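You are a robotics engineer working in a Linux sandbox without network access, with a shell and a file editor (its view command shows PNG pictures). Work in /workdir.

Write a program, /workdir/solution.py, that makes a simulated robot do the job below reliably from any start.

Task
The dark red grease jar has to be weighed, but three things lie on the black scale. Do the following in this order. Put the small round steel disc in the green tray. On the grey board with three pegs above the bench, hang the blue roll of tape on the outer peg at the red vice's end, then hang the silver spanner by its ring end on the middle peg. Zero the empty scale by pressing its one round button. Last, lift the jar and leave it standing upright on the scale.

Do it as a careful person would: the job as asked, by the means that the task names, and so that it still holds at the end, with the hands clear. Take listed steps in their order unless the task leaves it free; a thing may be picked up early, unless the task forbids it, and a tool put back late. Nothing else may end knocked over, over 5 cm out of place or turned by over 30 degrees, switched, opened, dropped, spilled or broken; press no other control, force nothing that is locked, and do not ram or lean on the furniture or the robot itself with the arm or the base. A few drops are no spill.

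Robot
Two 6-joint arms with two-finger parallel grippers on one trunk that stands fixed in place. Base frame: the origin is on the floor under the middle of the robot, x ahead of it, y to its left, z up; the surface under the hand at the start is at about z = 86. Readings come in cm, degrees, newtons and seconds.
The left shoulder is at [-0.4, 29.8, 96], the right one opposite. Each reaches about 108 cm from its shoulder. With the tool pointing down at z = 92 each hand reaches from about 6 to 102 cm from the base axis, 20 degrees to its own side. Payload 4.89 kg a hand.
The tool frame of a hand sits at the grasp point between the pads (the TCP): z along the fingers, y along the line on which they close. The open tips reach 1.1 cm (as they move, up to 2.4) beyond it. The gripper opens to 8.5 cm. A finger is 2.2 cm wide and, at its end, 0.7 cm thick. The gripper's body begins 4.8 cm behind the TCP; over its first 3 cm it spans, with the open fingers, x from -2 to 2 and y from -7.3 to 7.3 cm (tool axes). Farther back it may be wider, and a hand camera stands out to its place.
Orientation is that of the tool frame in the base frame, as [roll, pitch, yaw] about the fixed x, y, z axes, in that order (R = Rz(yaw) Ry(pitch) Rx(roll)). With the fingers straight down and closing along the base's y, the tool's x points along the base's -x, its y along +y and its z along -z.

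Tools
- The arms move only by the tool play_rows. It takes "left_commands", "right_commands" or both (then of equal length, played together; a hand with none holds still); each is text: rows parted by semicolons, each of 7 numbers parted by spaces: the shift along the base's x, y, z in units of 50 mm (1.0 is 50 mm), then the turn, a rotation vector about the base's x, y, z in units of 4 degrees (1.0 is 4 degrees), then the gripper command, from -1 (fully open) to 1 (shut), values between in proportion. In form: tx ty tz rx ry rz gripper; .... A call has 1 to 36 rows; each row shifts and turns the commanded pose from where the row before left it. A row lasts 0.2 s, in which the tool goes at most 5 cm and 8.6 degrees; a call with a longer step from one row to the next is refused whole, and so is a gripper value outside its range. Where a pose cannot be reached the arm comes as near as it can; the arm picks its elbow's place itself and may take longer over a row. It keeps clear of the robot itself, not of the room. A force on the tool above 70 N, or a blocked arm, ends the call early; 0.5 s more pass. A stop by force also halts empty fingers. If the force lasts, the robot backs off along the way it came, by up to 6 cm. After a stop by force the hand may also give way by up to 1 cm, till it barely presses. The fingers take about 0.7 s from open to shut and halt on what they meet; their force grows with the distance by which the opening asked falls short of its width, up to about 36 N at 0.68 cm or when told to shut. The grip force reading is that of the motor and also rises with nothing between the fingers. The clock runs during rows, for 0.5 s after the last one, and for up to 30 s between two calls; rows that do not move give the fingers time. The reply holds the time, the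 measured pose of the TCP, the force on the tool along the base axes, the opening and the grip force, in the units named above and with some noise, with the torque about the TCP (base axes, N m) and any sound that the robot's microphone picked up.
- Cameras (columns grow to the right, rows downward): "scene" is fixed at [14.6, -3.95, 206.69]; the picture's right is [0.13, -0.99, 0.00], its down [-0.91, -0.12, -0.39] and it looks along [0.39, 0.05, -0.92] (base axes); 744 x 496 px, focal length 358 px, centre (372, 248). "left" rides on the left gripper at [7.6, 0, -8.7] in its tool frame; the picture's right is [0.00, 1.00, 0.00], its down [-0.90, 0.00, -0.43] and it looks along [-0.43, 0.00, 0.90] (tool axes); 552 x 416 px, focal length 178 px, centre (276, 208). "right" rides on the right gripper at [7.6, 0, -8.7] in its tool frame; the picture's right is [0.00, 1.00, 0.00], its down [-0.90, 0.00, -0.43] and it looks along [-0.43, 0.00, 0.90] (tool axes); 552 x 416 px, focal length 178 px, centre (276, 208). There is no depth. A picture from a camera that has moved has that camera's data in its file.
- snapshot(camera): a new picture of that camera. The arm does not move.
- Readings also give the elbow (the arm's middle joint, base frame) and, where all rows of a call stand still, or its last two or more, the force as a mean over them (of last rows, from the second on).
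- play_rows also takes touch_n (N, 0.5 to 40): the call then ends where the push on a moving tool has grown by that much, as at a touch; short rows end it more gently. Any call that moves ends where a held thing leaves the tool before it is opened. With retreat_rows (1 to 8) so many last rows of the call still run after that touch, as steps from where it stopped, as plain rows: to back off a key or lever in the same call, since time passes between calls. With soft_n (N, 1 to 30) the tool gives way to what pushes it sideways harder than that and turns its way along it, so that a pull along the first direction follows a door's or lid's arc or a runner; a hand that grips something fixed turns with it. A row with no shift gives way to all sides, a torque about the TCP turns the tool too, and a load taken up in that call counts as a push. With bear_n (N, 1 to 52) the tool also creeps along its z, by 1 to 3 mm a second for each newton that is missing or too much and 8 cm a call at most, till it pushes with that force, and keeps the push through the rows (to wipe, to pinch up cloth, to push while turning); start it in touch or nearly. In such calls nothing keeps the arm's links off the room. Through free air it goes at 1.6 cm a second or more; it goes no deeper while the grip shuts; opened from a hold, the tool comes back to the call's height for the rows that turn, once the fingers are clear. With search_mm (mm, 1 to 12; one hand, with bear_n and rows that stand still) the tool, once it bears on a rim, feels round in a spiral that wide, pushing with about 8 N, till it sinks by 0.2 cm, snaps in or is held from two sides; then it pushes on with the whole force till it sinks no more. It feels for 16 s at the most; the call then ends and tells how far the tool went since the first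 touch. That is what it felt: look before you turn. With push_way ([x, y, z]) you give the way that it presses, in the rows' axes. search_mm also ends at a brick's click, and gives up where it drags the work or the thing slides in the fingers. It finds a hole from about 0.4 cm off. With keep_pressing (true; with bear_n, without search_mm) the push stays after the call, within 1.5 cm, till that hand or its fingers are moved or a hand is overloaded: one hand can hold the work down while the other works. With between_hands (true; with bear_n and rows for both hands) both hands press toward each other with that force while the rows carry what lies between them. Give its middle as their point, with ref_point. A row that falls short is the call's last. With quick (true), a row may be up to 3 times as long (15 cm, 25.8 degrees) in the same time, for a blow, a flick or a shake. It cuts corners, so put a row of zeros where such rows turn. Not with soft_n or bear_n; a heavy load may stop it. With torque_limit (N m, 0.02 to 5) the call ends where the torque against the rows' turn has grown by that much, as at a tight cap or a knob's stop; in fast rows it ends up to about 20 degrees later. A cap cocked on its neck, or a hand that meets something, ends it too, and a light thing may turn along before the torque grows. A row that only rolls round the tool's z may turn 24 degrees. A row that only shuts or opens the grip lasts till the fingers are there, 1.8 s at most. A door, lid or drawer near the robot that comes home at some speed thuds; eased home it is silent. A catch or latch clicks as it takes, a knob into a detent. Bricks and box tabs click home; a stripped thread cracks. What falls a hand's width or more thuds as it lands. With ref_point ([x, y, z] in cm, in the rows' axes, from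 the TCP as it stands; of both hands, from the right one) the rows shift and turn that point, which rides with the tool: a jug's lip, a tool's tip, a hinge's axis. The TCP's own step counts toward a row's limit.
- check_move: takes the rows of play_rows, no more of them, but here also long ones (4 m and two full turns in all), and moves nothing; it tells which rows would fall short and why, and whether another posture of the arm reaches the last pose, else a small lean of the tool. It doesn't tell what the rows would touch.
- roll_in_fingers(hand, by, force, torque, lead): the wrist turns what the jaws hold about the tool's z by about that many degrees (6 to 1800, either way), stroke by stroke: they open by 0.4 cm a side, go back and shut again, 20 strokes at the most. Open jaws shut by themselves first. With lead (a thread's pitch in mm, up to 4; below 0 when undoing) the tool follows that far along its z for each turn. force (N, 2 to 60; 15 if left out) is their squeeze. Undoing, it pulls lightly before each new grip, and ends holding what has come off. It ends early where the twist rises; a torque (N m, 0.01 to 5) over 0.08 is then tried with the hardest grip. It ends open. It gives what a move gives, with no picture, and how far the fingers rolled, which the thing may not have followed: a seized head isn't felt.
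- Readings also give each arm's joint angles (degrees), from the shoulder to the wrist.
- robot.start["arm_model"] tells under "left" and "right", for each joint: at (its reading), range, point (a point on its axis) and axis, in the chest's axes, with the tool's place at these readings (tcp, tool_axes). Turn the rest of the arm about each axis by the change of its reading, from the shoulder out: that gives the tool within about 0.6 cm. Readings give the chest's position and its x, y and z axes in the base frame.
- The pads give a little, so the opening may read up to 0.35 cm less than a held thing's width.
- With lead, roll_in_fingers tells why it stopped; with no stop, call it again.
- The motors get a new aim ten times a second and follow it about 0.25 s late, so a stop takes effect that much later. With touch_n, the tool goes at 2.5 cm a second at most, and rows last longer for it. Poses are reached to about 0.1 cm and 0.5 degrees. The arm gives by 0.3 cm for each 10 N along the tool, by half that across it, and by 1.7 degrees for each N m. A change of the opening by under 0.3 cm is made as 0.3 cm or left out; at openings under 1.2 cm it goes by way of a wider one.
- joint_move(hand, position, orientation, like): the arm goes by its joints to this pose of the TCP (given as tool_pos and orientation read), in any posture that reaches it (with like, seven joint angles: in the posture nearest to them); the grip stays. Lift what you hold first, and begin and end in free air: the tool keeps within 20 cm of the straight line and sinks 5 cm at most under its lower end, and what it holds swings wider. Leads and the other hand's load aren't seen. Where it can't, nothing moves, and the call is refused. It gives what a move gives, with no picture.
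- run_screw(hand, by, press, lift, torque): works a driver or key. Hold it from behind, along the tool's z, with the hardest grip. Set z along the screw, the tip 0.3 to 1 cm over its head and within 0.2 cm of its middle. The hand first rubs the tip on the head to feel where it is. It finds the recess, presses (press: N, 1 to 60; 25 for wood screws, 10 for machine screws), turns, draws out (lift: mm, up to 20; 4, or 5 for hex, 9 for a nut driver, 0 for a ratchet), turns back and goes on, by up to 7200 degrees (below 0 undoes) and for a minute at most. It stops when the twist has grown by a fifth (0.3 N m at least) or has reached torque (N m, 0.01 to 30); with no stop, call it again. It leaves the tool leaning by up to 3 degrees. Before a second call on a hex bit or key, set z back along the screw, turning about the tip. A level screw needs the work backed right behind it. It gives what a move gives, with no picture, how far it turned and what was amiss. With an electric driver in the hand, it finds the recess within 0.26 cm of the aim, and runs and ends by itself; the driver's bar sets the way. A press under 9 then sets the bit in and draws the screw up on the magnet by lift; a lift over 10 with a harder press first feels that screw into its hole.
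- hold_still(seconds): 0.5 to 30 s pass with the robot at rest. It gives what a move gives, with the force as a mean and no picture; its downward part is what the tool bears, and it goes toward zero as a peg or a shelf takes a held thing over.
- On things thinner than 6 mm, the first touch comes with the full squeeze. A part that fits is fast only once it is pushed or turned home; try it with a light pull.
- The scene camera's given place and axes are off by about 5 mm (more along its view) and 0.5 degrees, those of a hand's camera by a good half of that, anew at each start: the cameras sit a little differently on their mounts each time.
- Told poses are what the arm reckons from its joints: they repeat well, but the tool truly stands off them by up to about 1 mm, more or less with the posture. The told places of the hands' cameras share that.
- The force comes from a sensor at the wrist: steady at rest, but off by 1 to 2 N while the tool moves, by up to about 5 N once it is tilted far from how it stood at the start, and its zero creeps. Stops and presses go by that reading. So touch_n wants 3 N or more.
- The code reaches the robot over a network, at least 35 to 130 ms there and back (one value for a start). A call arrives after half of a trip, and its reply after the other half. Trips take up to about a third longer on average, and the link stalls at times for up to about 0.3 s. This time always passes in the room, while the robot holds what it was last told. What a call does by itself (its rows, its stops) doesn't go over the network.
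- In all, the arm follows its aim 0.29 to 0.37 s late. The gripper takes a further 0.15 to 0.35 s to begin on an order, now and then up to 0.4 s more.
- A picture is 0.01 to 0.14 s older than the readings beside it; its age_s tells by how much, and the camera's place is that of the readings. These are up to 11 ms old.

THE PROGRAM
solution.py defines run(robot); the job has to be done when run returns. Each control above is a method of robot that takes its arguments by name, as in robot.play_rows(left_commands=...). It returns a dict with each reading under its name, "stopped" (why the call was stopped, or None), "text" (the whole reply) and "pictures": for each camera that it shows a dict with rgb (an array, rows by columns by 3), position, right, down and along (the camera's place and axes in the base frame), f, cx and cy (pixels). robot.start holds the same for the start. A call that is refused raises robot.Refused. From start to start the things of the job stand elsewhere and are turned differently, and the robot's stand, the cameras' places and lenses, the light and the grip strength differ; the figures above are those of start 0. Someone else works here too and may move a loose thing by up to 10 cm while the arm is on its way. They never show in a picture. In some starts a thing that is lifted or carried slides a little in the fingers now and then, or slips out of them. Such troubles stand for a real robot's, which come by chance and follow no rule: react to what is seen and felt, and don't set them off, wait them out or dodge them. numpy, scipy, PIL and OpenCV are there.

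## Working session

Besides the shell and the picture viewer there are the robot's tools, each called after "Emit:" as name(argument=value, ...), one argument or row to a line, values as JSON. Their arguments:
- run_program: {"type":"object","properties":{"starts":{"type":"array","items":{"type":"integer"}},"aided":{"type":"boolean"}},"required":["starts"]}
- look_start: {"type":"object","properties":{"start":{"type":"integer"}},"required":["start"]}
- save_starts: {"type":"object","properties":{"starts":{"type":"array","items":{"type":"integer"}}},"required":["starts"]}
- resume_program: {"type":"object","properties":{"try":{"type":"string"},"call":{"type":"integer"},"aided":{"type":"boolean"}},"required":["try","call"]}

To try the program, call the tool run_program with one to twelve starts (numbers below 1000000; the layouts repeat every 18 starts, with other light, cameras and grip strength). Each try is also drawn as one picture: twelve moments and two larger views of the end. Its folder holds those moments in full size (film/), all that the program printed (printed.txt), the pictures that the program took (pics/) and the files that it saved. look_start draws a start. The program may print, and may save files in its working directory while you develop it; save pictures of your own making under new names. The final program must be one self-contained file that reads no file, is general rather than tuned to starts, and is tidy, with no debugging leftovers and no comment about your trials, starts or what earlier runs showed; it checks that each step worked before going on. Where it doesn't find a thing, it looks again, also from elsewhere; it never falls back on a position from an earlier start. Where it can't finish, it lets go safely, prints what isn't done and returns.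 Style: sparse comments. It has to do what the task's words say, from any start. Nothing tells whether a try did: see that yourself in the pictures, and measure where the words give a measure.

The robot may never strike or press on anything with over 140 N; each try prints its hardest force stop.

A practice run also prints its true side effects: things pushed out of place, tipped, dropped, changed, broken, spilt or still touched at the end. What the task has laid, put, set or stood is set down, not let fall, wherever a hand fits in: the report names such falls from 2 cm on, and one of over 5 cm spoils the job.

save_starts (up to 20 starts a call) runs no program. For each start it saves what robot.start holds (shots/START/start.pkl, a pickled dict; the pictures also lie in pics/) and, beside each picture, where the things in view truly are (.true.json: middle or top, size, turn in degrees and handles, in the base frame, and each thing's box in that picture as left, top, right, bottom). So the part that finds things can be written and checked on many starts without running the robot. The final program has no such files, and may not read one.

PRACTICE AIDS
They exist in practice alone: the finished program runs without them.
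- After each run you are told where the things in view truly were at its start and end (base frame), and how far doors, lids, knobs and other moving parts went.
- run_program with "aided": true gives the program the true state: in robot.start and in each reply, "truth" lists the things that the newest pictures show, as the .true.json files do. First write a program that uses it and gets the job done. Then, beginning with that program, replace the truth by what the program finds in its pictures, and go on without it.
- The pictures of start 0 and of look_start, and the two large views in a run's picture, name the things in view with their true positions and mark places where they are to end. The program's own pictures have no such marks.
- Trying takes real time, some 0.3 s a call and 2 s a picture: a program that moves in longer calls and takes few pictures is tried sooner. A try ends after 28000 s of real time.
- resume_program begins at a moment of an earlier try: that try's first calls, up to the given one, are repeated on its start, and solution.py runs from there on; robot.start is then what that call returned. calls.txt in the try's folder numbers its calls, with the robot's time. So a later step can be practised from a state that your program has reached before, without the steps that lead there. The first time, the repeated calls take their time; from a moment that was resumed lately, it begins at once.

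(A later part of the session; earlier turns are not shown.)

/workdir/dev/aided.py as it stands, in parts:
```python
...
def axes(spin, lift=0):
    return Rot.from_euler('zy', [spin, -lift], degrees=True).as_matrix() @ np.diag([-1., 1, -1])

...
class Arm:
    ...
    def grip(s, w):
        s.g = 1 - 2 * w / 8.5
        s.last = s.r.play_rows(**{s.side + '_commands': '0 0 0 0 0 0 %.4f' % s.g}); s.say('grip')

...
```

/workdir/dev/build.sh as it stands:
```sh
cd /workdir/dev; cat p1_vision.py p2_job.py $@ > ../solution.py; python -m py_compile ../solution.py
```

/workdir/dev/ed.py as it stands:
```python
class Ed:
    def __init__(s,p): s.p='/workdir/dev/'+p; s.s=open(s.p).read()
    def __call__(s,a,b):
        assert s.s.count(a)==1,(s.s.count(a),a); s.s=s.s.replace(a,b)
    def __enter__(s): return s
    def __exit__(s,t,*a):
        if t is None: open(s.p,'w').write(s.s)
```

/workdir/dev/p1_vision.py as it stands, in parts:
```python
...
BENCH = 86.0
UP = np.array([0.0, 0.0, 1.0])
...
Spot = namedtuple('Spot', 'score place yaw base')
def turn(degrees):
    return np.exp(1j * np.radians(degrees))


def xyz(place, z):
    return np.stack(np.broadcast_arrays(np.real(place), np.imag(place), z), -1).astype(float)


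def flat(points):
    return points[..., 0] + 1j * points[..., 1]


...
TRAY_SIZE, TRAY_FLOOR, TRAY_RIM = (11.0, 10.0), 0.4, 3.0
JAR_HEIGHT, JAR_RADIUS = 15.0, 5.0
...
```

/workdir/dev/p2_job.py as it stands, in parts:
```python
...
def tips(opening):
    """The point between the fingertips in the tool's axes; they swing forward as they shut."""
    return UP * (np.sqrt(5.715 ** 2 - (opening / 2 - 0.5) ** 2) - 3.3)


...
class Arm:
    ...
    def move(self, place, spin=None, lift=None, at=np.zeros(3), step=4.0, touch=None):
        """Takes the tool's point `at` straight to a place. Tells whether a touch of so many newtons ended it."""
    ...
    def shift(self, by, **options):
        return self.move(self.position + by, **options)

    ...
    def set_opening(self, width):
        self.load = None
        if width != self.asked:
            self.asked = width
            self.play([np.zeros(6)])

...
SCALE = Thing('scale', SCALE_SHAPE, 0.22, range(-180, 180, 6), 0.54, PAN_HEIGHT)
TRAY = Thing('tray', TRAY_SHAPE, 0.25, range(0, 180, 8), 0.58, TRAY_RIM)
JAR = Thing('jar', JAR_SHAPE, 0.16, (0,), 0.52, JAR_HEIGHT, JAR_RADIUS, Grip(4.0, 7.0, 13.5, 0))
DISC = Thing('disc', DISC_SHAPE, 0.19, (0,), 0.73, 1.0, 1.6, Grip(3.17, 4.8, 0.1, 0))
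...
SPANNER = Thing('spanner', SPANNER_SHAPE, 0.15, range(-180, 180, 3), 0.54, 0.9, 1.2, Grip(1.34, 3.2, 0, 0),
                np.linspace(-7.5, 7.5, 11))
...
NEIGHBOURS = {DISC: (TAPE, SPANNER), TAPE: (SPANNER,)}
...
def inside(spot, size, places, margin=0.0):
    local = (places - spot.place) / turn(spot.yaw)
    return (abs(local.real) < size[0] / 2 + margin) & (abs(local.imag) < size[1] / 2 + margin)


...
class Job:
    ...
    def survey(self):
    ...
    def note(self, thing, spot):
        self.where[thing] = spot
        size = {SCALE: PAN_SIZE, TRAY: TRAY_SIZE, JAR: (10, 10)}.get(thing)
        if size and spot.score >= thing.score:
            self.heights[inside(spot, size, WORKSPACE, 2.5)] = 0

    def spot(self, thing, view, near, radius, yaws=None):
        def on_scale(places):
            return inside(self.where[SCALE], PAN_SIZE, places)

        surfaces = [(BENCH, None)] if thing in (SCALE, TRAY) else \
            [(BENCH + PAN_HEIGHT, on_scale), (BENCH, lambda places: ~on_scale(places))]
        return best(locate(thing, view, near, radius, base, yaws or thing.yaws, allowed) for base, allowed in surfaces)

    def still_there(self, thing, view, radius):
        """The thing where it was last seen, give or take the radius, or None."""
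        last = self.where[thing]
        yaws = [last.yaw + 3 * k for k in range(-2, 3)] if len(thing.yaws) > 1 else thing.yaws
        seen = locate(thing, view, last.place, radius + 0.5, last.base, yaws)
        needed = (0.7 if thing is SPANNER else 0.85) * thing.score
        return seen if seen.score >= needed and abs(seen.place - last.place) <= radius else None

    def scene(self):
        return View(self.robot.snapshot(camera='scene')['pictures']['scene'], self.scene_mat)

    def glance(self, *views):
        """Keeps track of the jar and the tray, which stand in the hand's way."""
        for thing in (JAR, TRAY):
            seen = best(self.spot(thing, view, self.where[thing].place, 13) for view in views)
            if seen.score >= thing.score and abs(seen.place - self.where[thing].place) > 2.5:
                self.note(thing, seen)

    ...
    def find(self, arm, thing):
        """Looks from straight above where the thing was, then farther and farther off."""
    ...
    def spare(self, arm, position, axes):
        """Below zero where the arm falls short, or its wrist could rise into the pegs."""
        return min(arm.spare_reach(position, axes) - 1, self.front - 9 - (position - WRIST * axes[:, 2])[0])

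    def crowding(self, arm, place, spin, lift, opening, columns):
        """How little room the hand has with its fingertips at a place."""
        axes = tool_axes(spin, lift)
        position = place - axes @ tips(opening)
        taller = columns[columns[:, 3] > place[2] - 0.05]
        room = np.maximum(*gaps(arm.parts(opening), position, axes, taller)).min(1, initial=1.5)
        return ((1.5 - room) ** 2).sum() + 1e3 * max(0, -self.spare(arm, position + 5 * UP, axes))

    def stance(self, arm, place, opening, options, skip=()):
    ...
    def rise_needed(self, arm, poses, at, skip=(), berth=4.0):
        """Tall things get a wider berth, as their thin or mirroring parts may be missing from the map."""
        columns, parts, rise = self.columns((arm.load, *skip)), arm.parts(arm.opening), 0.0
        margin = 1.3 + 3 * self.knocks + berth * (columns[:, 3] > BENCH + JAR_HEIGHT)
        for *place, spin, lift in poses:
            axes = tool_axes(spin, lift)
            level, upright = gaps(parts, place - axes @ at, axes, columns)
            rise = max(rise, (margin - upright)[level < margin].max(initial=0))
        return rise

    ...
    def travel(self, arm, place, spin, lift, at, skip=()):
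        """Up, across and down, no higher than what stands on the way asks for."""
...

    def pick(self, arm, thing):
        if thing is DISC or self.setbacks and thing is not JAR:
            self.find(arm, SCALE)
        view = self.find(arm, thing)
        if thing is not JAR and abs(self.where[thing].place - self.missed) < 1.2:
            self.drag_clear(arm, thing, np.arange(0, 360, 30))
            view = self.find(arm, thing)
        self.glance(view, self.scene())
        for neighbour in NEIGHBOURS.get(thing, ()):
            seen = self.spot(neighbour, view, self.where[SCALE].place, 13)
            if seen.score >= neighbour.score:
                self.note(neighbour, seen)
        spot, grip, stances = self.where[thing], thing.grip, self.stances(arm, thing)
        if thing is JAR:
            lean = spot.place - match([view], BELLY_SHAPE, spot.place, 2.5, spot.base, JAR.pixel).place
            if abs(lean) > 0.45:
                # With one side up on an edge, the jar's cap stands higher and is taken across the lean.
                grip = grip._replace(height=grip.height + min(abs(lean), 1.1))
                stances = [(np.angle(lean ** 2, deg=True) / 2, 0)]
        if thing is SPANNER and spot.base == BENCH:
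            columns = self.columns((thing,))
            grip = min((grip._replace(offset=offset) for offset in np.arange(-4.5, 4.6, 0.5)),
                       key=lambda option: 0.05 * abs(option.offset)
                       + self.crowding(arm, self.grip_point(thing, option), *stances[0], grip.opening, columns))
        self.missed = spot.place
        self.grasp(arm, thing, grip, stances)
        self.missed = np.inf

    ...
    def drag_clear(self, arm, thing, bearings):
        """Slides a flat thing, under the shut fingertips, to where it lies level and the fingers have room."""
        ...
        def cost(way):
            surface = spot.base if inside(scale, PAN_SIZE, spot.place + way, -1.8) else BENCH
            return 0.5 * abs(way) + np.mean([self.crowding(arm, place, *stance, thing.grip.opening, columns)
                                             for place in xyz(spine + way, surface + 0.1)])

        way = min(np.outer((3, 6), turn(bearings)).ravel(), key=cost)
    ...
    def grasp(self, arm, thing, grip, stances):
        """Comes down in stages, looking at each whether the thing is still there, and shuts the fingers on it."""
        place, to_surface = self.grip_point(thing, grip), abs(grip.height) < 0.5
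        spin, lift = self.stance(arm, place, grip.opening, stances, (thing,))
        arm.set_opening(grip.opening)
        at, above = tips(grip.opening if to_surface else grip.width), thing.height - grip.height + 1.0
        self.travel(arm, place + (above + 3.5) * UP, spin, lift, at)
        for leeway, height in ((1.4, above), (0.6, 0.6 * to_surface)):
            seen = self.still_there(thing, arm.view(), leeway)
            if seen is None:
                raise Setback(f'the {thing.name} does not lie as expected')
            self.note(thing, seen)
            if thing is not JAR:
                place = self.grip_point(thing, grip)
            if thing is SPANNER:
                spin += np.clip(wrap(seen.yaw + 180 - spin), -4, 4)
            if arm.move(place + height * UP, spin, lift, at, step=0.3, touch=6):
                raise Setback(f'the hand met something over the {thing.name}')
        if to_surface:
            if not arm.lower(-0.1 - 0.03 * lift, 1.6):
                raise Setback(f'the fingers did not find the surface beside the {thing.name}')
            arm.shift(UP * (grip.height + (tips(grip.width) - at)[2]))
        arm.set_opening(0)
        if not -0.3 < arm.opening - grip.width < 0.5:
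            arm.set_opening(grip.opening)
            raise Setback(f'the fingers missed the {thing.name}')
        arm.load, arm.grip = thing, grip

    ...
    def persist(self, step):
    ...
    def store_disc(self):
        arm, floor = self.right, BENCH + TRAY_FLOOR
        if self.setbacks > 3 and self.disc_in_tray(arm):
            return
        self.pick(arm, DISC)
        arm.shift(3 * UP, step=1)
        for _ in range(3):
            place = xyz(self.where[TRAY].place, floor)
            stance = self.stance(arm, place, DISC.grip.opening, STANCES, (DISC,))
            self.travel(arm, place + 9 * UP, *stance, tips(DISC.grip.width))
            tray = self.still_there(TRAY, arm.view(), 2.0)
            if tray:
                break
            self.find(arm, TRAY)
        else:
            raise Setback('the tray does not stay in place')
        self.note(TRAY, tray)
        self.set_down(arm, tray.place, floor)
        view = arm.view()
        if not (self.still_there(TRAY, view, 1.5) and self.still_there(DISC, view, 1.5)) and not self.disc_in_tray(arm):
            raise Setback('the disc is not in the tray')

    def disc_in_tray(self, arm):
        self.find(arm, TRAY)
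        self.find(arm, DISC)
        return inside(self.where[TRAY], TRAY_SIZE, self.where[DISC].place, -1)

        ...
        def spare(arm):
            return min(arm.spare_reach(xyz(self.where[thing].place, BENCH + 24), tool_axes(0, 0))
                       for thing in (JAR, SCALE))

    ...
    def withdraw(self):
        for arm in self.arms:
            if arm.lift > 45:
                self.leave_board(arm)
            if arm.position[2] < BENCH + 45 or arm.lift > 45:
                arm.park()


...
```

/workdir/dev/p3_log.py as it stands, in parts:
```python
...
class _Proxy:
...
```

```bash
cd /workdir/dev && cp p2_job.py p2_job_v5.py && python - <<'EOF'
from ed import Ed
with Ed('p2_job.py') as rep:
    rep('''        return ((1.5 - room) ** 2).sum() + 1e3 * max(0, -self.spare(arm, position + 5 * UP, axes))
''','''        astride = place[2] < BENCH + TRAY_RIM and self.wall_between(*flat(place + np.outer((0.5, -0.5), opening * axes[:, 1])))
        return ((1.5 - room) ** 2).sum() + 100 * astride + 1e3 * max(0, -self.spare(arm, position + 5 * UP, axes))
'''.replace('''astride = place[2] < BENCH + TRAY_RIM and self.wall_between(*flat(place + np.outer((0.5, -0.5), opening * axes[:, 1])))''',
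 '''fingers = flat(place) + np.array([0.5, -0.5]) * opening * flat(axes[:, 1])
        astride = place[2] < BENCH + TRAY_RIM and self.wall_between(*fingers)'''))
    rep('''    def crowding(self,''','''    def wall_between(self, one, other):
        return inside(self.where[TRAY], TRAY_SIZE, one) != inside(self.where[TRAY], TRAY_SIZE, other)

    def crowding(self,''')
    rep('''        """Tall things get a wider berth, as their thin or mirroring parts may be missing from the map."""
        columns, parts, rise = self.columns((arm.load, *skip)), arm.parts(arm.opening), 0.0
        margin = 1.3 + 3 * self.knocks + berth * (columns[:, 3] > BENCH + JAR_HEIGHT)
''','''        """A load is kept low. An empty hand gives tall things a berth, as the map may lack their mirroring parts."""
        columns, parts, rise = self.columns((arm.load, *skip)), arm.parts(arm.opening), 0.0
        margin = 1.3 + 3 * self.knocks + (0 if arm.load else berth) * (columns[:, 3] > BENCH + JAR_HEIGHT)
''')
    rep('''        view = self.find(arm, thing)
        if thing is not JAR and abs(self.where[thing].place - self.missed) < 1.2:
            self.drag_clear(arm, thing, np.arange(0, 360, 30))
            view = self.find(arm, thing)
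        self.glance(view, self.scene())
        for neighbour in NEIGHBOURS.get(thing, ()):
            seen = self.spot(neighbour, view, self.where[SCALE].place, 13)
            if seen.score >= neighbour.score:
                self.note(neighbour, seen)
''','''        view = self.inspect(arm, thing)
        if thing is not JAR and abs(self.where[thing].place - self.missed) < 1.2:
            self.drag_clear(arm, thing, np.arange(0, 360, 30))
            view = self.inspect(arm, thing)
''')
    rep('''    def pick(self, arm, thing):
''','''    def inspect(self, arm, thing):
        """Finds a thing, and what lies round it."""
        view = self.find(arm, thing)
        self.glance(view, self.scene())
        for other in (TRAY, *NEIGHBOURS.get(thing, ())):
            seen = self.spot(other, view, self.where[thing if other is TRAY else SCALE].place, 13)
            if seen.score >= other.score:
                self.note(other, seen)
        return view

    def pick(self, arm, thing):
''')
    rep('''            return 0.5 * abs(way) + np.mean([self.crowding(arm, place, *stance, thing.grip.opening, columns)
                                             for place in xyz(spine + way, surface + 0.1)])
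''','''            crowding = np.mean([self.crowding(arm, place, *stance, thing.grip.opening, columns)
                                for place in xyz(spine + way, surface + 0.1)])
            return crowding + 0.5 * abs(way) + 100 * self.wall_between(spot.place, spot.place + way)
''')
    rep('''        if self.setbacks > 3 and self.disc_in_tray(arm):
            return
''','')
    rep("tray = self.still_there(TRAY, arm.view(), 2.0)","tray = self.still_there(TRAY, arm.view(), 3.5)")
EOF
cat x_a.py; awk 'length>120' p2_job.py
cat > x_f.py <<'EOF'
def run(robot):
    global _LOG
    _LOG = open('log.txt', 'w'); robot = _Proxy(robot)
    job = Job(robot); job.survey(); arm = job.right
    def truth():
        t = {x['name']: x for x in robot._r.snapshot(camera='scene').get('truth', [])}
        g = lambda n: [np.round(t[k].get('centre', t[k].get('middle')), 1).tolist() for k in t if k.endswith(n)]
        return g('disc'), g('tray')
    job.persist(job.store_disc)
    for local, push in CASES:
        job.setbacks = 0; job.missed = np.inf
        job.find(arm, TRAY); tray = job.where[TRAY]
        def stage():
            job.pick(arm, DISC); arm.shift(4.5 * UP, step=1)
            place = tray.place + local * turn(tray.yaw)
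            spin = (np.angle(push * turn(tray.yaw), deg=True) + 90) % 180 - 90
            job.travel(arm, xyz(place, BENCH + 3.3), spin, 0, tips(DISC.grip.width))
            arm.set_opening(4.8); arm.shift(6 * UP, step=2)
        job.persist(stage)
        job.where[DISC] = Spot(0, flat(arm.position), 0, BENCH)
        arm.move(arm.position + [-12, 0, 20]); print('case', local, 'before', truth())
        try: job.persist(job.store_disc)
        except Failure as e: print('FAILED', e); break
        arm.move(arm.position + [-12, 0, 20]); print('   after', truth())
    job.withdraw()
CASES = [(3.5, 1), (3.05j, 1j), (3.5 + 3.05j, 1), (-3.5 - 3.05j, 1j), (-3.5, 1), (-3.0j + 1.5, 1j), (-7.4, 1), (6.9j, 1j)]
EOF
sh build.sh p3_log.py x_f.py
```

```text
def _truth(robot, name='spanner'):
    t = [t for t in robot._r.snapshot(camera='right').get('truth', []) + robot._r.snapshot(camera='scene').get('truth', []) if t['name'] == name]
    return (t[0].get('centre', t[0].get('middle')), t[0].get('yaw')) if t else None
def _prep(robot):
    global find_pegs
    find_pegs = lambda views: (1, np.array([[93.7, -12, 133], [93.7, 4, 133], [93.7, 20, 133]]))
    Job.measure_peg = lambda self, guess: guess
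    job = _setup(robot); job.find(job.right, SCALE)
    return job
def run(robot):
    job = _prep(robot); arm = job.right; rng = np.random.default_rng(SEED)
    def step():
        job.pick(arm, SPANNER); job.take_spanner_deep(arm)
    job.persist(step)
    for k in range(14):
        scale = job.where[SCALE]; side = rng.choice([-1, 1, 0])
        out = rng.uniform(-0.8, 2.5)
        local = (rng.uniform(-2, 8) + 1j * side * (8.15 + out)) if side else (10.75 + out + 1j * rng.uniform(-5, 5))
        mid = scale.place + local * turn(scale.yaw); spin = rng.uniform(-140, 170)
        try:
            arm.roll(spin)
            arm.move(xyz(mid + DEEP_GRIP.offset * turn(spin + 180), arm.position[2] + 0.3))
        except Slip: pass
        arm.set_opening(3.2); job.where[SPANNER] = Spot(0, flat(arm.position), 0, BENCH); arm.shift(5 * UP)
        print('==', k, 'call', _N[0], 'out %.1f side %d' % (out, side), _truth(job.robot))
        try: job.persist(step)
        except Failure as e:
            print('FAILED', e, _truth(job.robot)); break
SEED = 3
```

Emit:
run_program(
  starts=[300,308],
  aided=true,
)

```text
start 300: the program ran to its end; ended at 2046 s after 971 calls; force stops 0; side effects: good tray was pushed out of place; picture: runs/041_start300/film.png
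truly, at the start (base frame, cm): steel setting disc middle [30.5, -16.8, 88.3], turned -14.0 degrees; green pass tray middle [45.4, -32.9, 87.5], turned -90.0 degrees; insulating tape middle [32.3, -6.2, 88.7], turned -96.0 degrees; right peg top [98.0, -12.0, 132.3], turned -90.0 degrees; spanner middle [45.2, -9.7, 88.2], turned -99.0 degrees; middle peg top [98.0, 4.0, 132.3], turned -90.0 degrees; parts scale tare button middle [27.8, -15.5, 87.9], slid to -0.0 (shut 0.0, open 0.2); grease jar middle [31.8, 18.5, 93.5], turned 86.0 degrees; parts scale pan top [38.2, -10.0, 87.8], turned -90.0 degrees; blue rag middle [59.9, -34.4, 86.3], its own corners [[54.0, -29.5, 86.1], [53.9, -30.0, 86.3], [54.1, -30.1, 86.5], [54.4, -29.6, 86.6]], 27% lying open; parts scale middle [36.4, -10.0, 86.9], turned -90.0 degrees; gauge plunger middle [75.0, 1.0, 98.5], slid to -0.0 (shut 0.0, open 4.0)
truly, at the end (base frame, cm): steel setting disc middle [53.6, -37.4, 86.9], turned -77.0 degrees; green pass tray middle [50.3, -34.7, 87.5], turned -87.0 degrees; insulating tape middle [32.3, -6.2, 88.7], turned -96.0 degrees; right peg top [98.0, -12.0, 132.3], turned -90.0 degrees; spanner middle [45.2, -9.7, 88.2], turned -99.0 degrees; middle peg top [98.0, 4.0, 132.3], turned -90.0 degrees; parts scale tare button middle [27.8, -15.5, 87.9], slid to -0.0 (shut 0.0, open 0.2); grease jar middle [31.8, 18.5, 93.5], turned 86.0 degrees; parts scale pan top [38.2, -10.0, 87.8], turned -90.0 degrees
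truly, parts that move: parts scale tare button slides from 0 (shut) to 2 (open) mm: -0 at the start, -0 to -0 on the way, -0 at the end; gauge plunger slides from 0 (shut) to 40 (open) mm: -0 at the start, -0 to -0 on the way, -0 at the end; hand valve lever turns from -20 (shut) to 20 (open) degrees: -20 at the start, -20 to -20 on the way, -20 at the end; throttle knob turns from -90 (shut) to 90 (open) degrees: 90 at the start, 90 to 90 on the way, 90 at the end; test cylinder rod slides from 0 (shut) to 60 (open) mm: 0 at the start, 0 to 0 on the way, 0 at the end; vice jaw slides from 0 (shut) to 80 (open) mm: -0 at the start, -0 to -0 on the way, -0 at the end; vice screw bar turns from 0 (shut) to 200 (open) degrees: -0 at the start, -0 to -0 on the way, -0 at the end
case 3.5 before ([[45.7, -29.6, 86.9]], [[45.4, -32.9, 87.5]])
Trying again: the disc slipped out of the fingers.
   after ([[45.4, -32.7, 86.9]], [[45.6, -33.0, 87.5]])
case 3.05j before ([[42.5, -34.3, 86.9]], [[45.6, -32.9, 87.5]])
Trying again: the disc slipped out of the fingers.
   after ([[45.5, -32.5, 86.9]], [[45.7, -32.6, 87.5]])
case (3.5+3.05j) before ([[42.6, -28.9, 86.9]], [[45.0, -32.0, 87.5]])
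Trying again: the hand met something over the disc.
Trying again: the hand met something over the disc.
Trying again: the hand met something over the disc.
Trying again: the hand met something over the disc.
Trying again: the hand met something over the disc.
Trying again: the hand met something over the disc.
Trying again: the hand met something over the disc.
Trying again: the hand met something over the disc.
Trying again: the hand met something over the disc.
   after ([[49.1, -36.5, 86.9]], [[49.5, -36.3, 87.5]])
case (-3.5-3.05j) before ([[52.6, -39.1, 86.9]], [[49.5, -36.1, 87.5]])
Trying again: the hand met something over the disc.
Trying again: the hand met something over the disc.
Trying again: the hand met something over the disc.
Trying again: the hand met something over the disc.
Trying again: the hand met something over the disc.
Trying again: the hand met something over the disc.
Trying again: the hand met something over the disc.
Trying again: the hand met something over the disc.
Trying again: the hand met something over the disc.
Trying again: the hand met something over the disc.
Trying again: the hand met something over the disc.
Trying again: the hand met something over the disc.
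FAILED it went wrong 12 times

start 308: the program ran to its end; ended at 2293 s after 1047 calls; force stops 0; side effects: none; picture: runs/041_start308/film.png
truly, at the start (base frame, cm): steel setting disc middle [27.1, -12.9, 88.3], turned 27.0 degrees; green pass tray middle [61.1, -10.7, 87.5], turned 78.0 degrees; insulating tape middle [27.2, -5.3, 88.7], turned -27.0 degrees; right peg top [93.0, -12.0, 132.3], turned -90.0 degrees; spanner middle [36.8, -10.0, 88.2], turned -90.0 degrees; middle peg top [93.0, 4.0, 132.3], turned -90.0 degrees; parts scale tare button middle [21.9, -15.5, 87.9], slid to -0.0 (shut 0.0, open 0.2); grease jar middle [48.6, 11.1, 93.5], turned 132.0 degrees; parts scale pan top [32.3, -10.0, 87.8], turned -90.0 degrees
truly, at the end (base frame, cm): steel setting disc middle [65.7, -12.7, 86.9], turned -154.0 degrees; green pass tray middle [63.6, -9.9, 87.5], turned 79.0 degrees; insulating tape middle [27.2, -5.3, 88.7], turned -27.0 degrees; right peg top [93.0, -12.0, 132.3], turned -90.0 degrees; spanner middle [36.8, -10.0, 88.2], turned -90.0 degrees; middle peg top [93.0, 4.0, 132.3], turned -90.0 degrees; parts scale tare button middle [21.9, -15.5, 87.9], slid to -0.0 (shut 0.0, open 0.2); grease jar middle [48.6, 11.1, 93.5], turned 132.0 degrees; parts scale pan top [32.3, -10.0, 87.8], turned -90.0 degrees
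truly, parts that move: parts scale tare button slides from 0 (shut) to 2 (open) mm: -0 at the start, -0 to -0 on the way, -0 at the end; gauge plunger slides from 0 (shut) to 40 (open) mm: -0 at the start, -0 to -0 on the way, -0 at the end; hand valve lever turns from -20 (shut) to 20 (open) degrees: -20 at the start, -20 to -20 on the way, -20 at the end; throttle knob turns from -90 (shut) to 90 (open) degrees: 90 at the start, 90 to 90 on the way, 90 at the end; test cylinder rod slides from 0 (shut) to 60 (open) mm: 0 at the start, 0 to 0 on the way, 0 at the end; vice jaw slides from 0 (shut) to 80 (open) mm: -0 at the start, -0 to -0 on the way, -0 at the end; vice screw bar turns from 0 (shut) to 200 (open) degrees: -0 at the start, -0 to -0 on the way, -0 at the end
case 3.5 before ([[62.3, -7.3, 86.9]], [[61.5, -9.3, 87.5]])
Trying again: the hand met something over the disc.
   after ([[60.9, -10.0, 86.9]], [[61.3, -10.0, 87.5]])
case 3.05j before ([[58.4, -9.4, 86.9]], [[61.3, -10.0, 87.5]])
Trying again: the disc does not lie as expected.
   after ([[61.5, -10.1, 86.9]], [[61.7, -10.1, 87.5]])
case (3.5+3.05j) before ([[59.6, -6.0, 86.9]], [[61.9, -10.0, 87.5]])
Trying again: the disc does not lie as expected.
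Trying again: the hand met something over the disc.
Trying again: the hand met something over the disc.
Trying again: the hand met something over the disc.
Trying again: the hand met something over the disc.
Trying again: the hand met something over the disc.
Trying again: the hand met something over the disc.
Trying again: the hand met something over the disc.
Trying again: the hand met something over the disc.
Trying again: the hand met something over the disc.
Trying again: the hand met something over the disc.
   after ([[67.1, -15.3, 86.9]], [[66.9, -15.4, 87.5]])
case (-3.5-3.05j) before ([[69.7, -19.8, 86.9]], [[67.3, -15.9, 87.5]])
Trying again: the disc does not lie as expected.
Trying again: the hand met something over the disc.
Trying again: the hand met something over the disc.
Trying again: the hand met something over the disc.
Trying again: the hand met something over the disc.
Trying again: the hand met something over the disc.
Trying again: the hand met something over the disc.
Trying again: the hand met something over the disc.
Trying again: the hand met something over the disc.
Trying again: the hand met something over the disc.
Trying again: the hand met something over the disc.
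Trying again: the hand met something over the disc.
FAILED it went wrong 12 times
```

```bash
cd /workdir/runs && for r in 041_start300 041_start308; do echo $r; python - $r <<'EOF'
import re,sys,numpy as np
disc=tray=None; last=None
for l in open(sys.argv[1]+'/log.txt'):
    m=re.search(r'note (disc|tray) \[([\d.]+) \((\S+) (\S+)\) (\S+)',l)
    if m:
        p=complex(float(m[3]),float(m[4]))
        if m[1]=='disc': disc=p
        else: tray=p; yaw=float(m[5])
    if ' grasp ' in l and tray is not None:
        print(l.split()[0],'tray %.1f %.1f yaw %.0f'%(tray.real,tray.imag,yaw),'local',np.round((disc-tray)/np.exp(1j*np.radians(yaw)),2), 'RAISED' in l and l.split('(')[-1][:32] or 'ok')
EOF
done | cut -c1-110 | awk 'NR<=24 || (NR>33 && NR<56)'; awk '$1>=330 && $1<=365' 041_start300/log.txt | grep "move\|lower" | cut -c1-130 | head -30
```

```text
041_start300
42 tray 48.0 -33.0 yaw 90 local (16.35+17.93j) ok
75 tray 44.9 -33.0 yaw 90 local (0.44-0.46j) ok
99 tray 45.5 -32.7 yaw 90 local (2.91-0.32j) ok
120 tray 45.5 -32.8 yaw 90 local (2.98-0.53j) ok
153 tray 45.2 -33.0 yaw 90 local (0.49-0.07j) ok
176 tray 45.1 -32.9 yaw 90 local (-1.2+2.58j) ok
198 tray 45.1 -32.8 yaw 88 local (-0.77+2.4j) ok
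231 tray 45.4 -32.7 yaw 88 local (0.32+0.02j) ok
248 tray 44.5 -31.9 yaw 88 local (3.08+2.09j) 'the hand met something over the
275 tray 45.5 -32.3 yaw 88 local (2.79+2.27j) 'the hand met something over the
302 tray 45.9 -32.8 yaw 90 local (2.65+1.76j) 'the hand met something over the
333 tray 46.7 -33.5 yaw 89 local (2.48+2.2j) 'the hand met something over the
364 tray 46.9 -34.1 yaw 90 local (2.23+2.13j) 'the hand met something over the
395 tray 47.4 -34.6 yaw 89 local (2.22+2.16j) 'the hand met something over the
427 tray 48.4 -35.3 yaw 90 local (2.17+1.93j) 'the hand met something over the
460 tray 49.1 -35.5 yaw 90 local (2.14+1.75j) 'the hand met something over the
493 tray 49.3 -35.7 yaw 93 local (1.9+1.39j) 'the hand met something over the
532 tray 49.6 -36.3 yaw 92 local (1.83+1.48j) ok
566 tray 49.4 -36.2 yaw 93 local (-0.09+0.42j) ok
587 tray 49.5 -36.3 yaw 93 local (-2.74-2.87j) 'the hand met something over the
621 tray 49.6 -36.1 yaw 93 local (-2.73-2.89j) 'the hand met something over the
655 tray 49.7 -35.9 yaw 93 local (-2.69-2.9j) 'the hand met something over the
689 tray 49.7 -35.6 yaw 93 local (-2.69-2.88j) 'the hand met something over the
40 tray 60.9 -11.1 yaw 78 local (-8.49+32.81j) ok
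74 tray 61.4 -11.0 yaw 78 local (0.35+0.02j) ok
95 tray 61.8 -9.0 yaw 79 local (1.83-0.28j) 'the hand met something over the
134 tray 61.3 -9.8 yaw 75 local (2.02-0.2j) ok
168 tray 61.6 -9.8 yaw 79 local (-0.37+0.48j) ok
190 tray 61.0 -9.7 yaw 79 local (-0.21+2.47j) 'the disc does not lie as expect
228 tray 62.0 -9.8 yaw 80 local (-0.26+2.68j) ok
262 tray 62.1 -9.8 yaw 79 local (-0.39+0.43j) ok
284 tray 61.7 -9.6 yaw 79 local (3.12+2.52j) 'the disc does not lie as expect
317 tray 62.6 -10.9 yaw 79 local (3.58+2.84j) 'the hand met something over the
350 tray 63.1 -11.4 yaw 80 local (3.16+2.6j) 'the hand met something over the
383 tray 63.6 -12.2 yaw 80 local (3.36+2.44j) 'the hand met something over the
416 tray 64.2 -12.8 yaw 79 local (3.24+2.4j) 'the hand met something over the
450 tray 64.8 -13.2 yaw 79 local (3.2+2.36j) 'the hand met something over the
484 tray 65.3 -13.5 yaw 79 local (3.12+2.27j) 'the hand met something over the
516 tray 65.6 -13.9 yaw 79 local (3.1+2.07j) 'the hand met something over the
548 tray 66.0 -14.4 yaw 79 local (3+1.83j) 'the hand met something over the
580 tray 66.4 -14.7 yaw 79 local (2.82+1.69j) 'the hand met something over the
612 tray 66.8 -15.1 yaw 79 local (2.81+1.55j) 'the hand met something over the
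649 tray 67.2 -15.6 yaw 79 local (2.62+1.3j) ok
679 tray 67.3 -15.2 yaw 79 local (-0.26+0.04j) ok
700 tray 67.9 -16.1 yaw 79 local (-3-2.45j) 'the disc does not lie as expect
330 592.3 move [44.48 -30.96 107.41] -> False pos [44.48 -30.95 109.45] sp 40 li 0 F [ 0.3  0.1 -0.2] op 4.83
331 594.4 move [44.48 -30.96 91.50] -> False pos [44.47 -30.91 93.63] sp 40 li 0 F [-0.1 -0.5  0.4] op 4.83
333 597.4 move [44.58 -30.99 88.00] t6 -> True pos [44.57 -31.02 91.08] sp 40 li 0 F [ 0.  -0.1  1.5] op 4.83
334 599.0 move [44.57 -31.02 96.08] -> False pos [44.53 -31.02 96.10] sp 40 li 0 F [-0.4  0.  -0.4] op 4.83
335 601.1 move [38.75 -35.96 86.00] -> False pos [44.57 -31.05 109.31] sp 40 li 0 F [0.2 0.1 0.1] op 4.83
336 604.1 move [36.26 -9.90 86.00] -> False pos [43.84 -9.89 109.26] sp 0 li 0 F [-0.3 -0.1  0.1] op 4.83
338 605.8 move [36.21 -9.93 96.18] -> False pos [43.88 -9.99 113.49] sp 0 li 0 F [-0.3 -0.1 -0.1] op 4.83
339 608.5 move [44.58 -30.99 96.18] -> False pos [52.12 -30.89 113.49] sp 0 li 0 F [0.1 0.1 0.3] op 4.83
340 613.5 move [44.58 -30.99 86.00] -> False pos [52.27 -31.07 103.24] sp 0 li 0 F [-0.2  0.2  0.7] op 4.83
344 618.6 move [52.28 -31.06 107.11] -> False pos [52.26 -31.05 109.50] sp -0 li 0 F [-0.5 -0.2  0.1] op 0.00
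345 620.1 move [44.48 -30.95 107.11] -> False pos [44.47 -30.91 109.47] sp 0 li 0 F [-0.2 -0.1  0.5] op 0.00
346 622.3 move [44.48 -30.95 90.80] -> False pos [44.48 -30.96 93.18] sp 0 li 0 F [-0.1 -0.1  0.5] op 0.00
347 630.5 move [44.48 -30.96 87.68] t4 -> True pos [44.50 -30.95 89.73] sp 0 li 0 F [ 0.4 -0.3  1.1] op 0.00
347 630.5 lower -0.30 5.50 -> True 
348 632.2 move [44.50 -31.95 89.58] t15 -> False pos [44.49 -31.96 89.75] sp 0 li 0 F [-0.1  2.2  5.9] op 0.00
349 633.7 move [44.49 -31.96 84.25] t4 -> True pos [44.48 -31.97 89.76] sp 0 li 0 F [0.2 0.1 1.2] op 0.00
349 633.7 lower -0.30 5.50 -> True 
350 635.4 move [44.48 -32.97 89.61] t15 -> False pos [44.48 -32.92 89.74] sp 0 li 0 F [-0.3  1.8  5.7] op 0.00
351 636.8 move [44.48 -32.92 84.24] t4 -> True pos [44.48 -32.95 89.74] sp 0 li 0 F [0.9 0.4 1. ] op 0.00
351 636.8 lower -0.30 5.50 -> True 
352 638.5 move [44.48 -33.95 89.59] t15 -> False pos [44.55 -34.02 89.72] sp 0 li 0 F [-0.5  0.7  5.6] op 0.00
353 640.0 move [44.55 -34.02 92.72] -> False pos [44.44 -34.02 92.61] sp 0 li 0 F [ 0.   0.  -0.1] op 0.00
354 642.6 move [36.90 -33.93 92.20] -> False pos [44.50 -33.92 109.49] sp 0 li 0 F [-0.7  0.   0. ] op 0.00
355 645.0 move [44.48 -30.95 92.20] -> False pos [52.02 -30.95 109.48] sp 0 li 0 F [-0.2 -0.6  0.1] op 0.00
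356 648.3 move [44.48 -30.95 86.00] -> False pos [52.08 -31.02 103.27] sp 0 li 0 F [-0.3 -0.5  0.4] op 0.00
360 653.6 move [52.09 -31.02 111.40] -> False pos [52.04 -31.01 113.50] sp 0 li 1 F [ 0.2 -0.5  0.4] op 4.80
361 655.6 move [44.73 -31.80 111.40] -> False pos [44.77 -31.78 113.47] sp 40 li 0 F [0.2 0.  0.4] op 4.80
362 658.1 move [44.73 -31.80 91.50] -> False pos [44.70 -31.74 93.53] sp 40 li 0 F [-0.2 -0.1  0.6] op 4.80
364 661.1 move [44.80 -31.87 88.00] t6 -> True pos [44.88 -31.89 91.07] sp 40 li 0 F [0.6 0.  1.8] op 4.83
365 663.5 move [44.88 -31.89 96.07] -> False pos [44.90 -31.84 95.96] sp 40 li 0 F [-0.4  0.1  0.2] op 4.80
```

```bash
cd /workdir/dev && python - <<'EOF'
from ed import Ed
with Ed('p2_job.py') as rep:
    rep('''    def wall_between(self, one, other):
        return inside(self.where[TRAY], TRAY_SIZE, one) != inside(self.where[TRAY], TRAY_SIZE, other)

''','''    def in_tray(self, place):
        return inside(self.where[TRAY], TRAY_SIZE, place)

''')
    rep('''        fingers = flat(place) + np.array([0.5, -0.5]) * opening * flat(axes[:, 1])
        astride = place[2] < BENCH + TRAY_RIM and self.wall_between(*fingers)
''','''        fingers = flat(place) + np.array([0.5, -0.5]) * opening * flat(axes[:, 1])
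        astride = place[2] < BENCH + TRAY_RIM and self.in_tray(fingers).sum() == 1
''')
    rep("100 * self.wall_between(spot.place, spot.place + way)","100 * (self.in_tray(spot.place) != self.in_tray(spot.place + way))")
    rep('''        if thing is SPANNER and spot.base == BENCH:
''','''        if thing is DISC and self.in_tray(spot.place):
            grip = grip._replace(opening=grip.width + 0.8)
        if thing is SPANNER and spot.base == BENCH:
''')
    rep('''        arm.set_opening(grip.opening)
        at, above = tips(grip.opening if to_surface else grip.width), thing.height - grip.height + 1.0
        self.travel(arm, place + (above + 3.5) * UP, spin, lift, at)
''','''        run_up = np.zeros(3)
        if thing is DISC and self.in_tray(flat(place)):
            # It may lie in a corner, so the fingers come down nearer the middle and slide up to it.
            run_up = xyz(((flat(place) - self.where[TRAY].place) / turn(spin)).real * turn(spin), 0)
        arm.set_opening(grip.opening)
        at, above = tips(grip.opening if to_surface else grip.width), thing.height - grip.height + 1.0
        self.travel(arm, place - run_up + (above + 3.5) * UP, spin, lift, at)
''')
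    rep("if arm.move(place + height * UP, spin, lift, at, step=0.3, touch=6):","if arm.move(place - run_up + height * UP, spin, lift, at, step=0.3, touch=6):")
    rep('''            arm.shift(UP * (grip.height + (tips(grip.width) - at)[2]))
''','''            arm.shift(UP * (grip.height + (tips(grip.width) - at)[2]))
        if run_up.any():
            arm.shift(run_up, step=0.3, touch=5)
''')
with Ed('x_f.py') as rep:
    rep("CASES = [(3.5, 1), (3.05j, 1j), (3.5 + 3.05j, 1), (-3.5 - 3.05j, 1j), (-3.5, 1), (-3.0j + 1.5, 1j), (-7.4, 1), (6.9j, 1j)]",
        "CASES = [(3.5 + 3.05j, 1), (-3.5 - 3.05j, 1j), (3.3 - 2.9j, 1), (-3.5, 1), (-3.0j + 1.8, 1j), (-2.4 + 2.2j, 1j), (-7.4, 1), (7.0j, 1j)]")
    rep("print('FAILED', e); break","print('FAILED', e); break\n        if job.setbacks > 3: break")
EOF
awk 'length>120' p2_job.py; sh build.sh p3_log.py x_f.py
```

```text
(no output)
```

Emit:
run_program(
  starts=[300,308,304],
  aided=true,
)

```text
start 300: the program ran to its end; ended at 960 s after 441 calls; force stops 0; side effects: good tray was pushed out of place; picture: runs/042_start300/film.png
truly, at the start (base frame, cm): steel setting disc middle [30.5, -16.8, 88.3], turned -14.0 degrees; green pass tray middle [45.4, -32.9, 87.5], turned -90.0 degrees; insulating tape middle [32.3, -6.2, 88.7], turned -96.0 degrees; right peg top [98.0, -12.0, 132.3], turned -90.0 degrees; spanner middle [45.2, -9.7, 88.2], turned -99.0 degrees; middle peg top [98.0, 4.0, 132.3], turned -90.0 degrees; parts scale tare button middle [27.8, -15.5, 87.9], slid to -0.0 (shut 0.0, open 0.2); grease jar middle [31.8, 18.5, 93.5], turned 86.0 degrees; parts scale pan top [38.2, -10.0, 87.8], turned -90.0 degrees; blue rag middle [59.9, -34.4, 86.3], its own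 corners [[54.0, -29.5, 86.1], [53.9, -30.0, 86.3], [54.1, -30.1, 86.5], [54.4, -29.6, 86.6]], 27% lying open; parts scale middle [36.4, -10.0, 86.9], turned -90.0 degrees; gauge plunger middle [75.0, 1.0, 98.5], slid to -0.0 (shut 0.0, open 4.0)
truly, at the end (base frame, cm): steel setting disc middle [50.7, -36.6, 86.9], turned -105.0 degrees; green pass tray middle [52.6, -38.8, 87.5], turned -86.0 degrees; insulating tape middle [32.3, -6.2, 88.7], turned -96.0 degrees; right peg top [98.0, -12.0, 132.3], turned -90.0 degrees; spanner middle [45.2, -9.7, 88.2], turned -99.0 degrees; middle peg top [98.0, 4.0, 132.3], turned -90.0 degrees; parts scale tare button middle [27.8, -15.5, 87.9], slid to -0.0 (shut 0.0, open 0.2); grease jar middle [31.8, 18.5, 93.5], turned 86.0 degrees; parts scale pan top [38.2, -10.0, 87.8], turned -90.0 degrees
truly, parts that move: parts scale tare button slides from 0 (shut) to 2 (open) mm: -0 at the start, -0 to -0 on the way, -0 at the end; gauge plunger slides from 0 (shut) to 40 (open) mm: -0 at the start, -0 to -0 on the way, -0 at the end; hand valve lever turns from -20 (shut) to 20 (open) degrees: -20 at the start, -20 to -20 on the way, -20 at the end; throttle knob turns from -90 (shut) to 90 (open) degrees: 90 at the start, 90 to 90 on the way, 90 at the end; test cylinder rod slides from 0 (shut) to 60 (open) mm: 0 at the start, 0 to 0 on the way, 0 at the end; vice jaw slides from 0 (shut) to 80 (open) mm: -0 at the start, -0 to -0 on the way, -0 at the end; vice screw bar turns from 0 (shut) to 200 (open) degrees: -0 at the start, -0 to -0 on the way, -0 at the end
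case (3.5+3.05j) before ([[42.4, -29.7, 86.9]], [[45.4, -32.8, 87.5]])
Trying again: the hand met something over the disc.
Trying again: the hand met something over the disc.
Trying again: the hand met something over the disc.
Trying again: the hand met something over the disc.
Trying again: the hand met something over the disc.
Trying again: the hand met something over the disc.
Trying again: the hand met something over the disc.
Trying again: the hand met something over the disc.
Trying again: the hand met something over the disc.
Trying again: the hand met something over the disc.
Trying again: the hand met something over the disc.
Trying again: the hand met something over the disc.
FAILED it went wrong 12 times

start 308: the program ran to its end; ended at 606 s after 284 calls; force stops 0; side effects: none; picture: runs/042_start308/film.png
truly, at the start (base frame, cm): steel setting disc middle [27.1, -12.9, 88.3], turned 27.0 degrees; green pass tray middle [61.1, -10.7, 87.5], turned 78.0 degrees; insulating tape middle [27.2, -5.3, 88.7], turned -27.0 degrees; right peg top [93.0, -12.0, 132.3], turned -90.0 degrees; spanner middle [36.8, -10.0, 88.2], turned -90.0 degrees; middle peg top [93.0, 4.0, 132.3], turned -90.0 degrees; parts scale tare button middle [21.9, -15.5, 87.9], slid to -0.0 (shut 0.0, open 0.2); grease jar middle [48.6, 11.1, 93.5], turned 132.0 degrees; parts scale pan top [32.3, -10.0, 87.8], turned -90.0 degrees
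truly, at the end (base frame, cm): steel setting disc middle [62.8, -11.5, 86.9], turned 136.0 degrees; green pass tray middle [62.9, -11.4, 87.5], turned 70.0 degrees; insulating tape middle [27.2, -5.3, 88.7], turned -27.0 degrees; right peg top [93.0, -12.0, 132.3], turned -90.0 degrees; spanner middle [36.8, -10.0, 88.2], turned -90.0 degrees; middle peg top [93.0, 4.0, 132.3], turned -90.0 degrees; parts scale tare button middle [21.9, -15.5, 87.9], slid to -0.0 (shut 0.0, open 0.2); grease jar middle [48.6, 11.1, 93.5], turned 132.0 degrees; parts scale pan top [32.3, -10.0, 87.8], turned -90.0 degrees
truly, parts that move: parts scale tare button slides from 0 (shut) to 2 (open) mm: -0 at the start, -0 to -0 on the way, -0 at the end; gauge plunger slides from 0 (shut) to 40 (open) mm: -0 at the start, -0 to -0 on the way, -0 at the end; hand valve lever turns from -20 (shut) to 20 (open) degrees: -20 at the start, -20 to -20 on the way, -20 at the end; throttle knob turns from -90 (shut) to 90 (open) degrees: 90 at the start, 90 to 90 on the way, 90 at the end; test cylinder rod slides from 0 (shut) to 60 (open) mm: 0 at the start, 0 to 0 on the way, 0 at the end; vice jaw slides from 0 (shut) to 80 (open) mm: -0 at the start, -0 to -0 on the way, -0 at the end; vice screw bar turns from 0 (shut) to 200 (open) degrees: -0 at the start, -0 to -0 on the way, -0 at the end
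case (3.5+3.05j) before ([[60.0, -6.4, 86.9]], [[61.2, -9.1, 87.5]])
Trying again: the hand met something over the disc.
Trying again: the hand met something over the disc.
Trying again: the hand met something over the disc.
Trying again: the hand met something over the disc.
Trying again: the hand met something over the disc.

start 304: the program ran to its end; ended at 892 s after 433 calls; force stops 0; side effects: good tray was pushed out of place; picture: runs/042_start304/film.png
truly, at the start (base frame, cm): steel setting disc middle [33.1, -16.5, 88.3], turned 127.0 degrees; green pass tray middle [75.2, -21.9, 87.5], turned 30.0 degrees; insulating tape middle [35.0, -6.1, 88.7], turned 156.0 degrees; right peg top [93.0, -17.0, 132.3], turned -90.0 degrees; spanner middle [44.3, -11.7, 88.2], turned -90.0 degrees; middle peg top [93.0, -1.0, 132.3], turned -90.0 degrees; parts scale tare button middle [29.4, -17.2, 87.9], slid to -0.0 (shut 0.0, open 0.2); grease jar middle [34.0, 16.8, 93.5], turned -91.0 degrees; parts scale pan top [39.8, -11.7, 87.8], turned -90.0 degrees
truly, at the end (base frame, cm): steel setting disc middle [75.9, -27.2, 86.9], turned 163.0 degrees; green pass tray middle [76.0, -27.5, 87.5], turned 31.0 degrees; insulating tape middle [35.0, -6.1, 88.7], turned 156.0 degrees; right peg top [93.0, -17.0, 132.3], turned -90.0 degrees; spanner middle [44.3, -11.7, 88.2], turned -90.0 degrees; middle peg top [93.0, -1.0, 132.3], turned -90.0 degrees; parts scale tare button middle [29.4, -17.2, 87.9], slid to -0.0 (shut 0.0, open 0.2); grease jar middle [34.0, 16.8, 93.5], turned -91.0 degrees; parts scale pan top [39.8, -11.7, 87.8], turned -90.0 degrees
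truly, parts that move: parts scale tare button slides from 0 (shut) to 2 (open) mm: -0 at the start, -0 to -0 on the way, -0 at the end; gauge plunger slides from 0 (shut) to 40 (open) mm: -0 at the start, -0 to -0 on the way, -0 at the end; hand valve lever turns from -20 (shut) to 20 (open) degrees: -20 at the start, -20 to -20 on the way, -20 at the end; throttle knob turns from -90 (shut) to 90 (open) degrees: 90 at the start, 90 to 90 on the way, 90 at the end; test cylinder rod slides from 0 (shut) to 60 (open) mm: 0 at the start, 0 to 0 on the way, 0 at the end; vice jaw slides from 0 (shut) to 80 (open) mm: -0 at the start, -0 to -0 on the way, -0 at the end; vice screw bar turns from 0 (shut) to 200 (open) degrees: -0 at the start, -0 to -0 on the way, -0 at the end
case (3.5+3.05j) before ([[76.5, -18.0, 86.9]], [[75.2, -21.9, 87.5]])
Trying again: the hand met something over the disc.
Trying again: the hand met something over the disc.
Trying again: the hand met something over the disc.
Trying again: the hand met something over the disc.
Trying again: the hand met something over the disc.
Trying again: the hand met something over the disc.
Trying again: the hand met something over the disc.
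Trying again: the hand met something over the disc.
Trying again: the hand met something over the disc.
Trying again: the hand met something over the disc.
```

```bash
cd /workdir/runs; for r in 042_start300 042_start308 042_start304; do echo $r; grep -m2 -B9 "grasp RAISED" $r/log.txt | grep -v "spot\|note disc\|PIC" | cut -c1-140; grep -m6 "note tray" $r/log.txt | cut -c1-80 | tail -2; done
```

```text
042_start300
 89 147.3 note spanner [0.71 (44.91 -9.26) 80.96 87.80] -> None 
 89 147.3 stance [42.12 -29.46 86.10] -> [50 0] 
 90 150.1 set_opening 3.97 -> None pos [49.91 -29.60 103.32] sp 0 li 0 F [0.  0.3 0.7] op 3.96
 91 152.4 move [41.66 -30.01 101.10] -> False pos [41.68 -30.08 103.29] sp 50 li 0 F [-0.1  0.2  0.5] op 3.96
 92 153.9 move [41.66 -30.01 91.50] -> False pos [41.62 -30.03 93.78] sp 50 li 0 F [0.2 0.1 0.3] op 3.96
 93 153.9 still_there disc -> [0.93 (42.25 -29.57) 0 86.00] 
 94 156.8 move [41.78 -30.13 88.00] t6 -> True pos [41.72 -30.06 91.21] sp 50 li 0 F [0.2 0.2 1.1] op 3.96
 94 156.8 grasp RAISED Setback('the hand met something over the disc')
--
116 194.2 note spanner [0.71 (44.89 -9.30) 80.96 87.80] -> None 
116 194.2 stance [43.23 -30.64 86.10] -> [40 0] 
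117 197.9 set_opening 3.97 -> None pos [49.87 -29.44 103.27] sp -0 li -0 F [0.  0.1 0.2] op 3.99
118 199.8 move [43.21 -30.66 101.05] -> False pos [43.16 -30.72 103.25] sp 40 li 0 F [ 0.1 -0.1  0.3] op 3.99
119 201.4 move [43.21 -30.66 91.50] -> False pos [43.22 -30.68 93.78] sp 40 li 0 F [-0.3  0.1  0.7] op 3.99
120 201.4 still_there disc -> [0.83 (43.35 -30.69) 0 86.00] 
121 204.4 move [43.33 -30.70 88.00] t6 -> True pos [43.31 -30.67 91.20] sp 40 li 0 F [0.9 0.7 2.2] op 3.99
121 204.4 grasp RAISED Setback('the hand met something over the disc')
 64 106.5 note tray [0.79 (45.38 -32.92) 89.57 86.00] -> None 
 89 147.3 note tray [0.79 (44.87 -32.71) 89.98 86.00] -> None 
042_start308
 89 153.9 stance [60.01 -6.30 86.10] -> [0 0] 
 90 156.8 set_opening 3.97 -> None pos [66.79 -6.42 108.52] sp -0 li -0 F [-0.2  0.   0.4] op 4.01
 91 158.3 move [66.79 -6.41 113.30] -> False pos [66.77 -6.40 115.51] sp -0 li -0 F [ 0.3  0.  -0.3] op 4.01
 92 159.7 move [61.49 -6.30 113.30] -> False pos [61.52 -6.29 115.49] sp 0 li 0 F [ 0.4  0.4 -0.3] op 4.01
 94 170.1 move [61.49 -6.30 91.50] -> False pos [61.48 -6.32 93.77] sp 0 li 0 F [0.  0.2 0.3] op 4.01
 95 170.1 still_there disc -> [0.93 (60.14 -6.29) 0 86.00] 
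 96 173.3 move [61.62 -6.29 88.00] t6 -> True pos [61.59 -6.33 91.25] sp 0 li 0 F [0.3 0.5 0.6] op 4.03
 96 173.3 grasp RAISED Setback('the hand met something over the disc')
--
123 234.7 stance [60.15 -6.69 86.10] -> [0 0] 
124 237.9 set_opening 3.97 -> None pos [67.66 -6.23 105.78] sp 0 li -0 F [ 0.2  0.2 -0.6] op 4.01
125 239.7 move [67.66 -6.23 113.30] -> False pos [67.66 -6.24 115.48] sp 0 li -0 F [ 0.  -0.2 -0.7] op 4.01
126 241.0 move [61.27 -6.69 113.30] -> False pos [61.27 -6.69 115.55] sp 0 li 0 F [ 0.3 -0.1 -0.3] op 4.01
128 251.4 move [61.27 -6.69 91.50] -> False pos [61.38 -6.70 93.75] sp 0 li 0 F [0.1 0.3 0.3] op 4.01
129 251.4 still_there disc -> [0.91 (60.28 -6.72) 0 86.00] 
130 254.5 move [61.40 -6.72 88.00] t6 -> True pos [61.38 -6.69 91.26] sp 0 li 0 F [0.4 0.4 0.8] op 4.01
130 254.5 grasp RAISED Setback('the hand met something over the disc')
 89 153.9 note tray [0.75 (61.49 -8.85) 71.13 86.00] -> None 
106 190.4 note tray [0.73 (61.57 -8.80) 71.13 86.00] -> None 
042_start304
 89 138.4 stance [76.55 -17.93 86.10] -> [-30 0] 
 90 141.1 set_opening 3.97 -> None pos [79.51 -17.74 104.67] sp 0 li 15 F [-0.9  0.6  0.2] op 4.00
 91 142.8 move [77.17 -18.29 102.58] -> False pos [77.15 -18.26 104.77] sp -30 li 0 F [-0.4 -0.1  0.4] op 4.00
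 92 148.1 move [77.17 -18.29 91.50] -> False pos [77.16 -18.28 93.79] sp -30 li 0 F [ 0.  -0.4  0.3] op 4.00
 93 148.1 still_there disc -> [0.78 (76.71 -18.10) 0 86.00] 
 94 151.1 move [77.33 -18.45 88.00] t6 -> True pos [77.31 -18.32 91.11] sp -30 li 0 F [-1.1  0.3  2.6] op 4.00
 94 151.1 grasp RAISED Setback('the hand met something over the disc')
--
119 198.9 stance [76.36 -18.81 86.10] -> [-10 0] 
120 201.9 set_opening 3.97 -> None pos [79.53 -17.90 104.67] sp 0 li 15 F [-1.4  0.4  0.4] op 4.00
121 203.2 move [75.65 -18.68 102.53] -> False pos [75.68 -18.67 104.78] sp -10 li 0 F [-0.4 -0.1 -0.3] op 4.00
122 208.6 move [75.65 -18.68 91.50] -> False pos [75.68 -18.68 93.71] sp -10 li 0 F [-0.3  0.2  0.1] op 4.00
123 208.6 still_there disc -> [0.88 (76.48 -18.93) 0 86.00] 
124 211.6 move [75.77 -18.80 88.00] t6 -> True pos [75.81 -18.77 91.14] sp -10 li 0 F [-0.6 -0.2  1.4] op 4.00
124 211.6 grasp RAISED Setback('the hand met something over the disc')
 89 138.4 note tray [0.79 (74.98 -22.08) 29.41 86.00] -> None 
104 166.1 note tray [0.79 (75.25 -21.71) 33.83 86.00] -> None 
```

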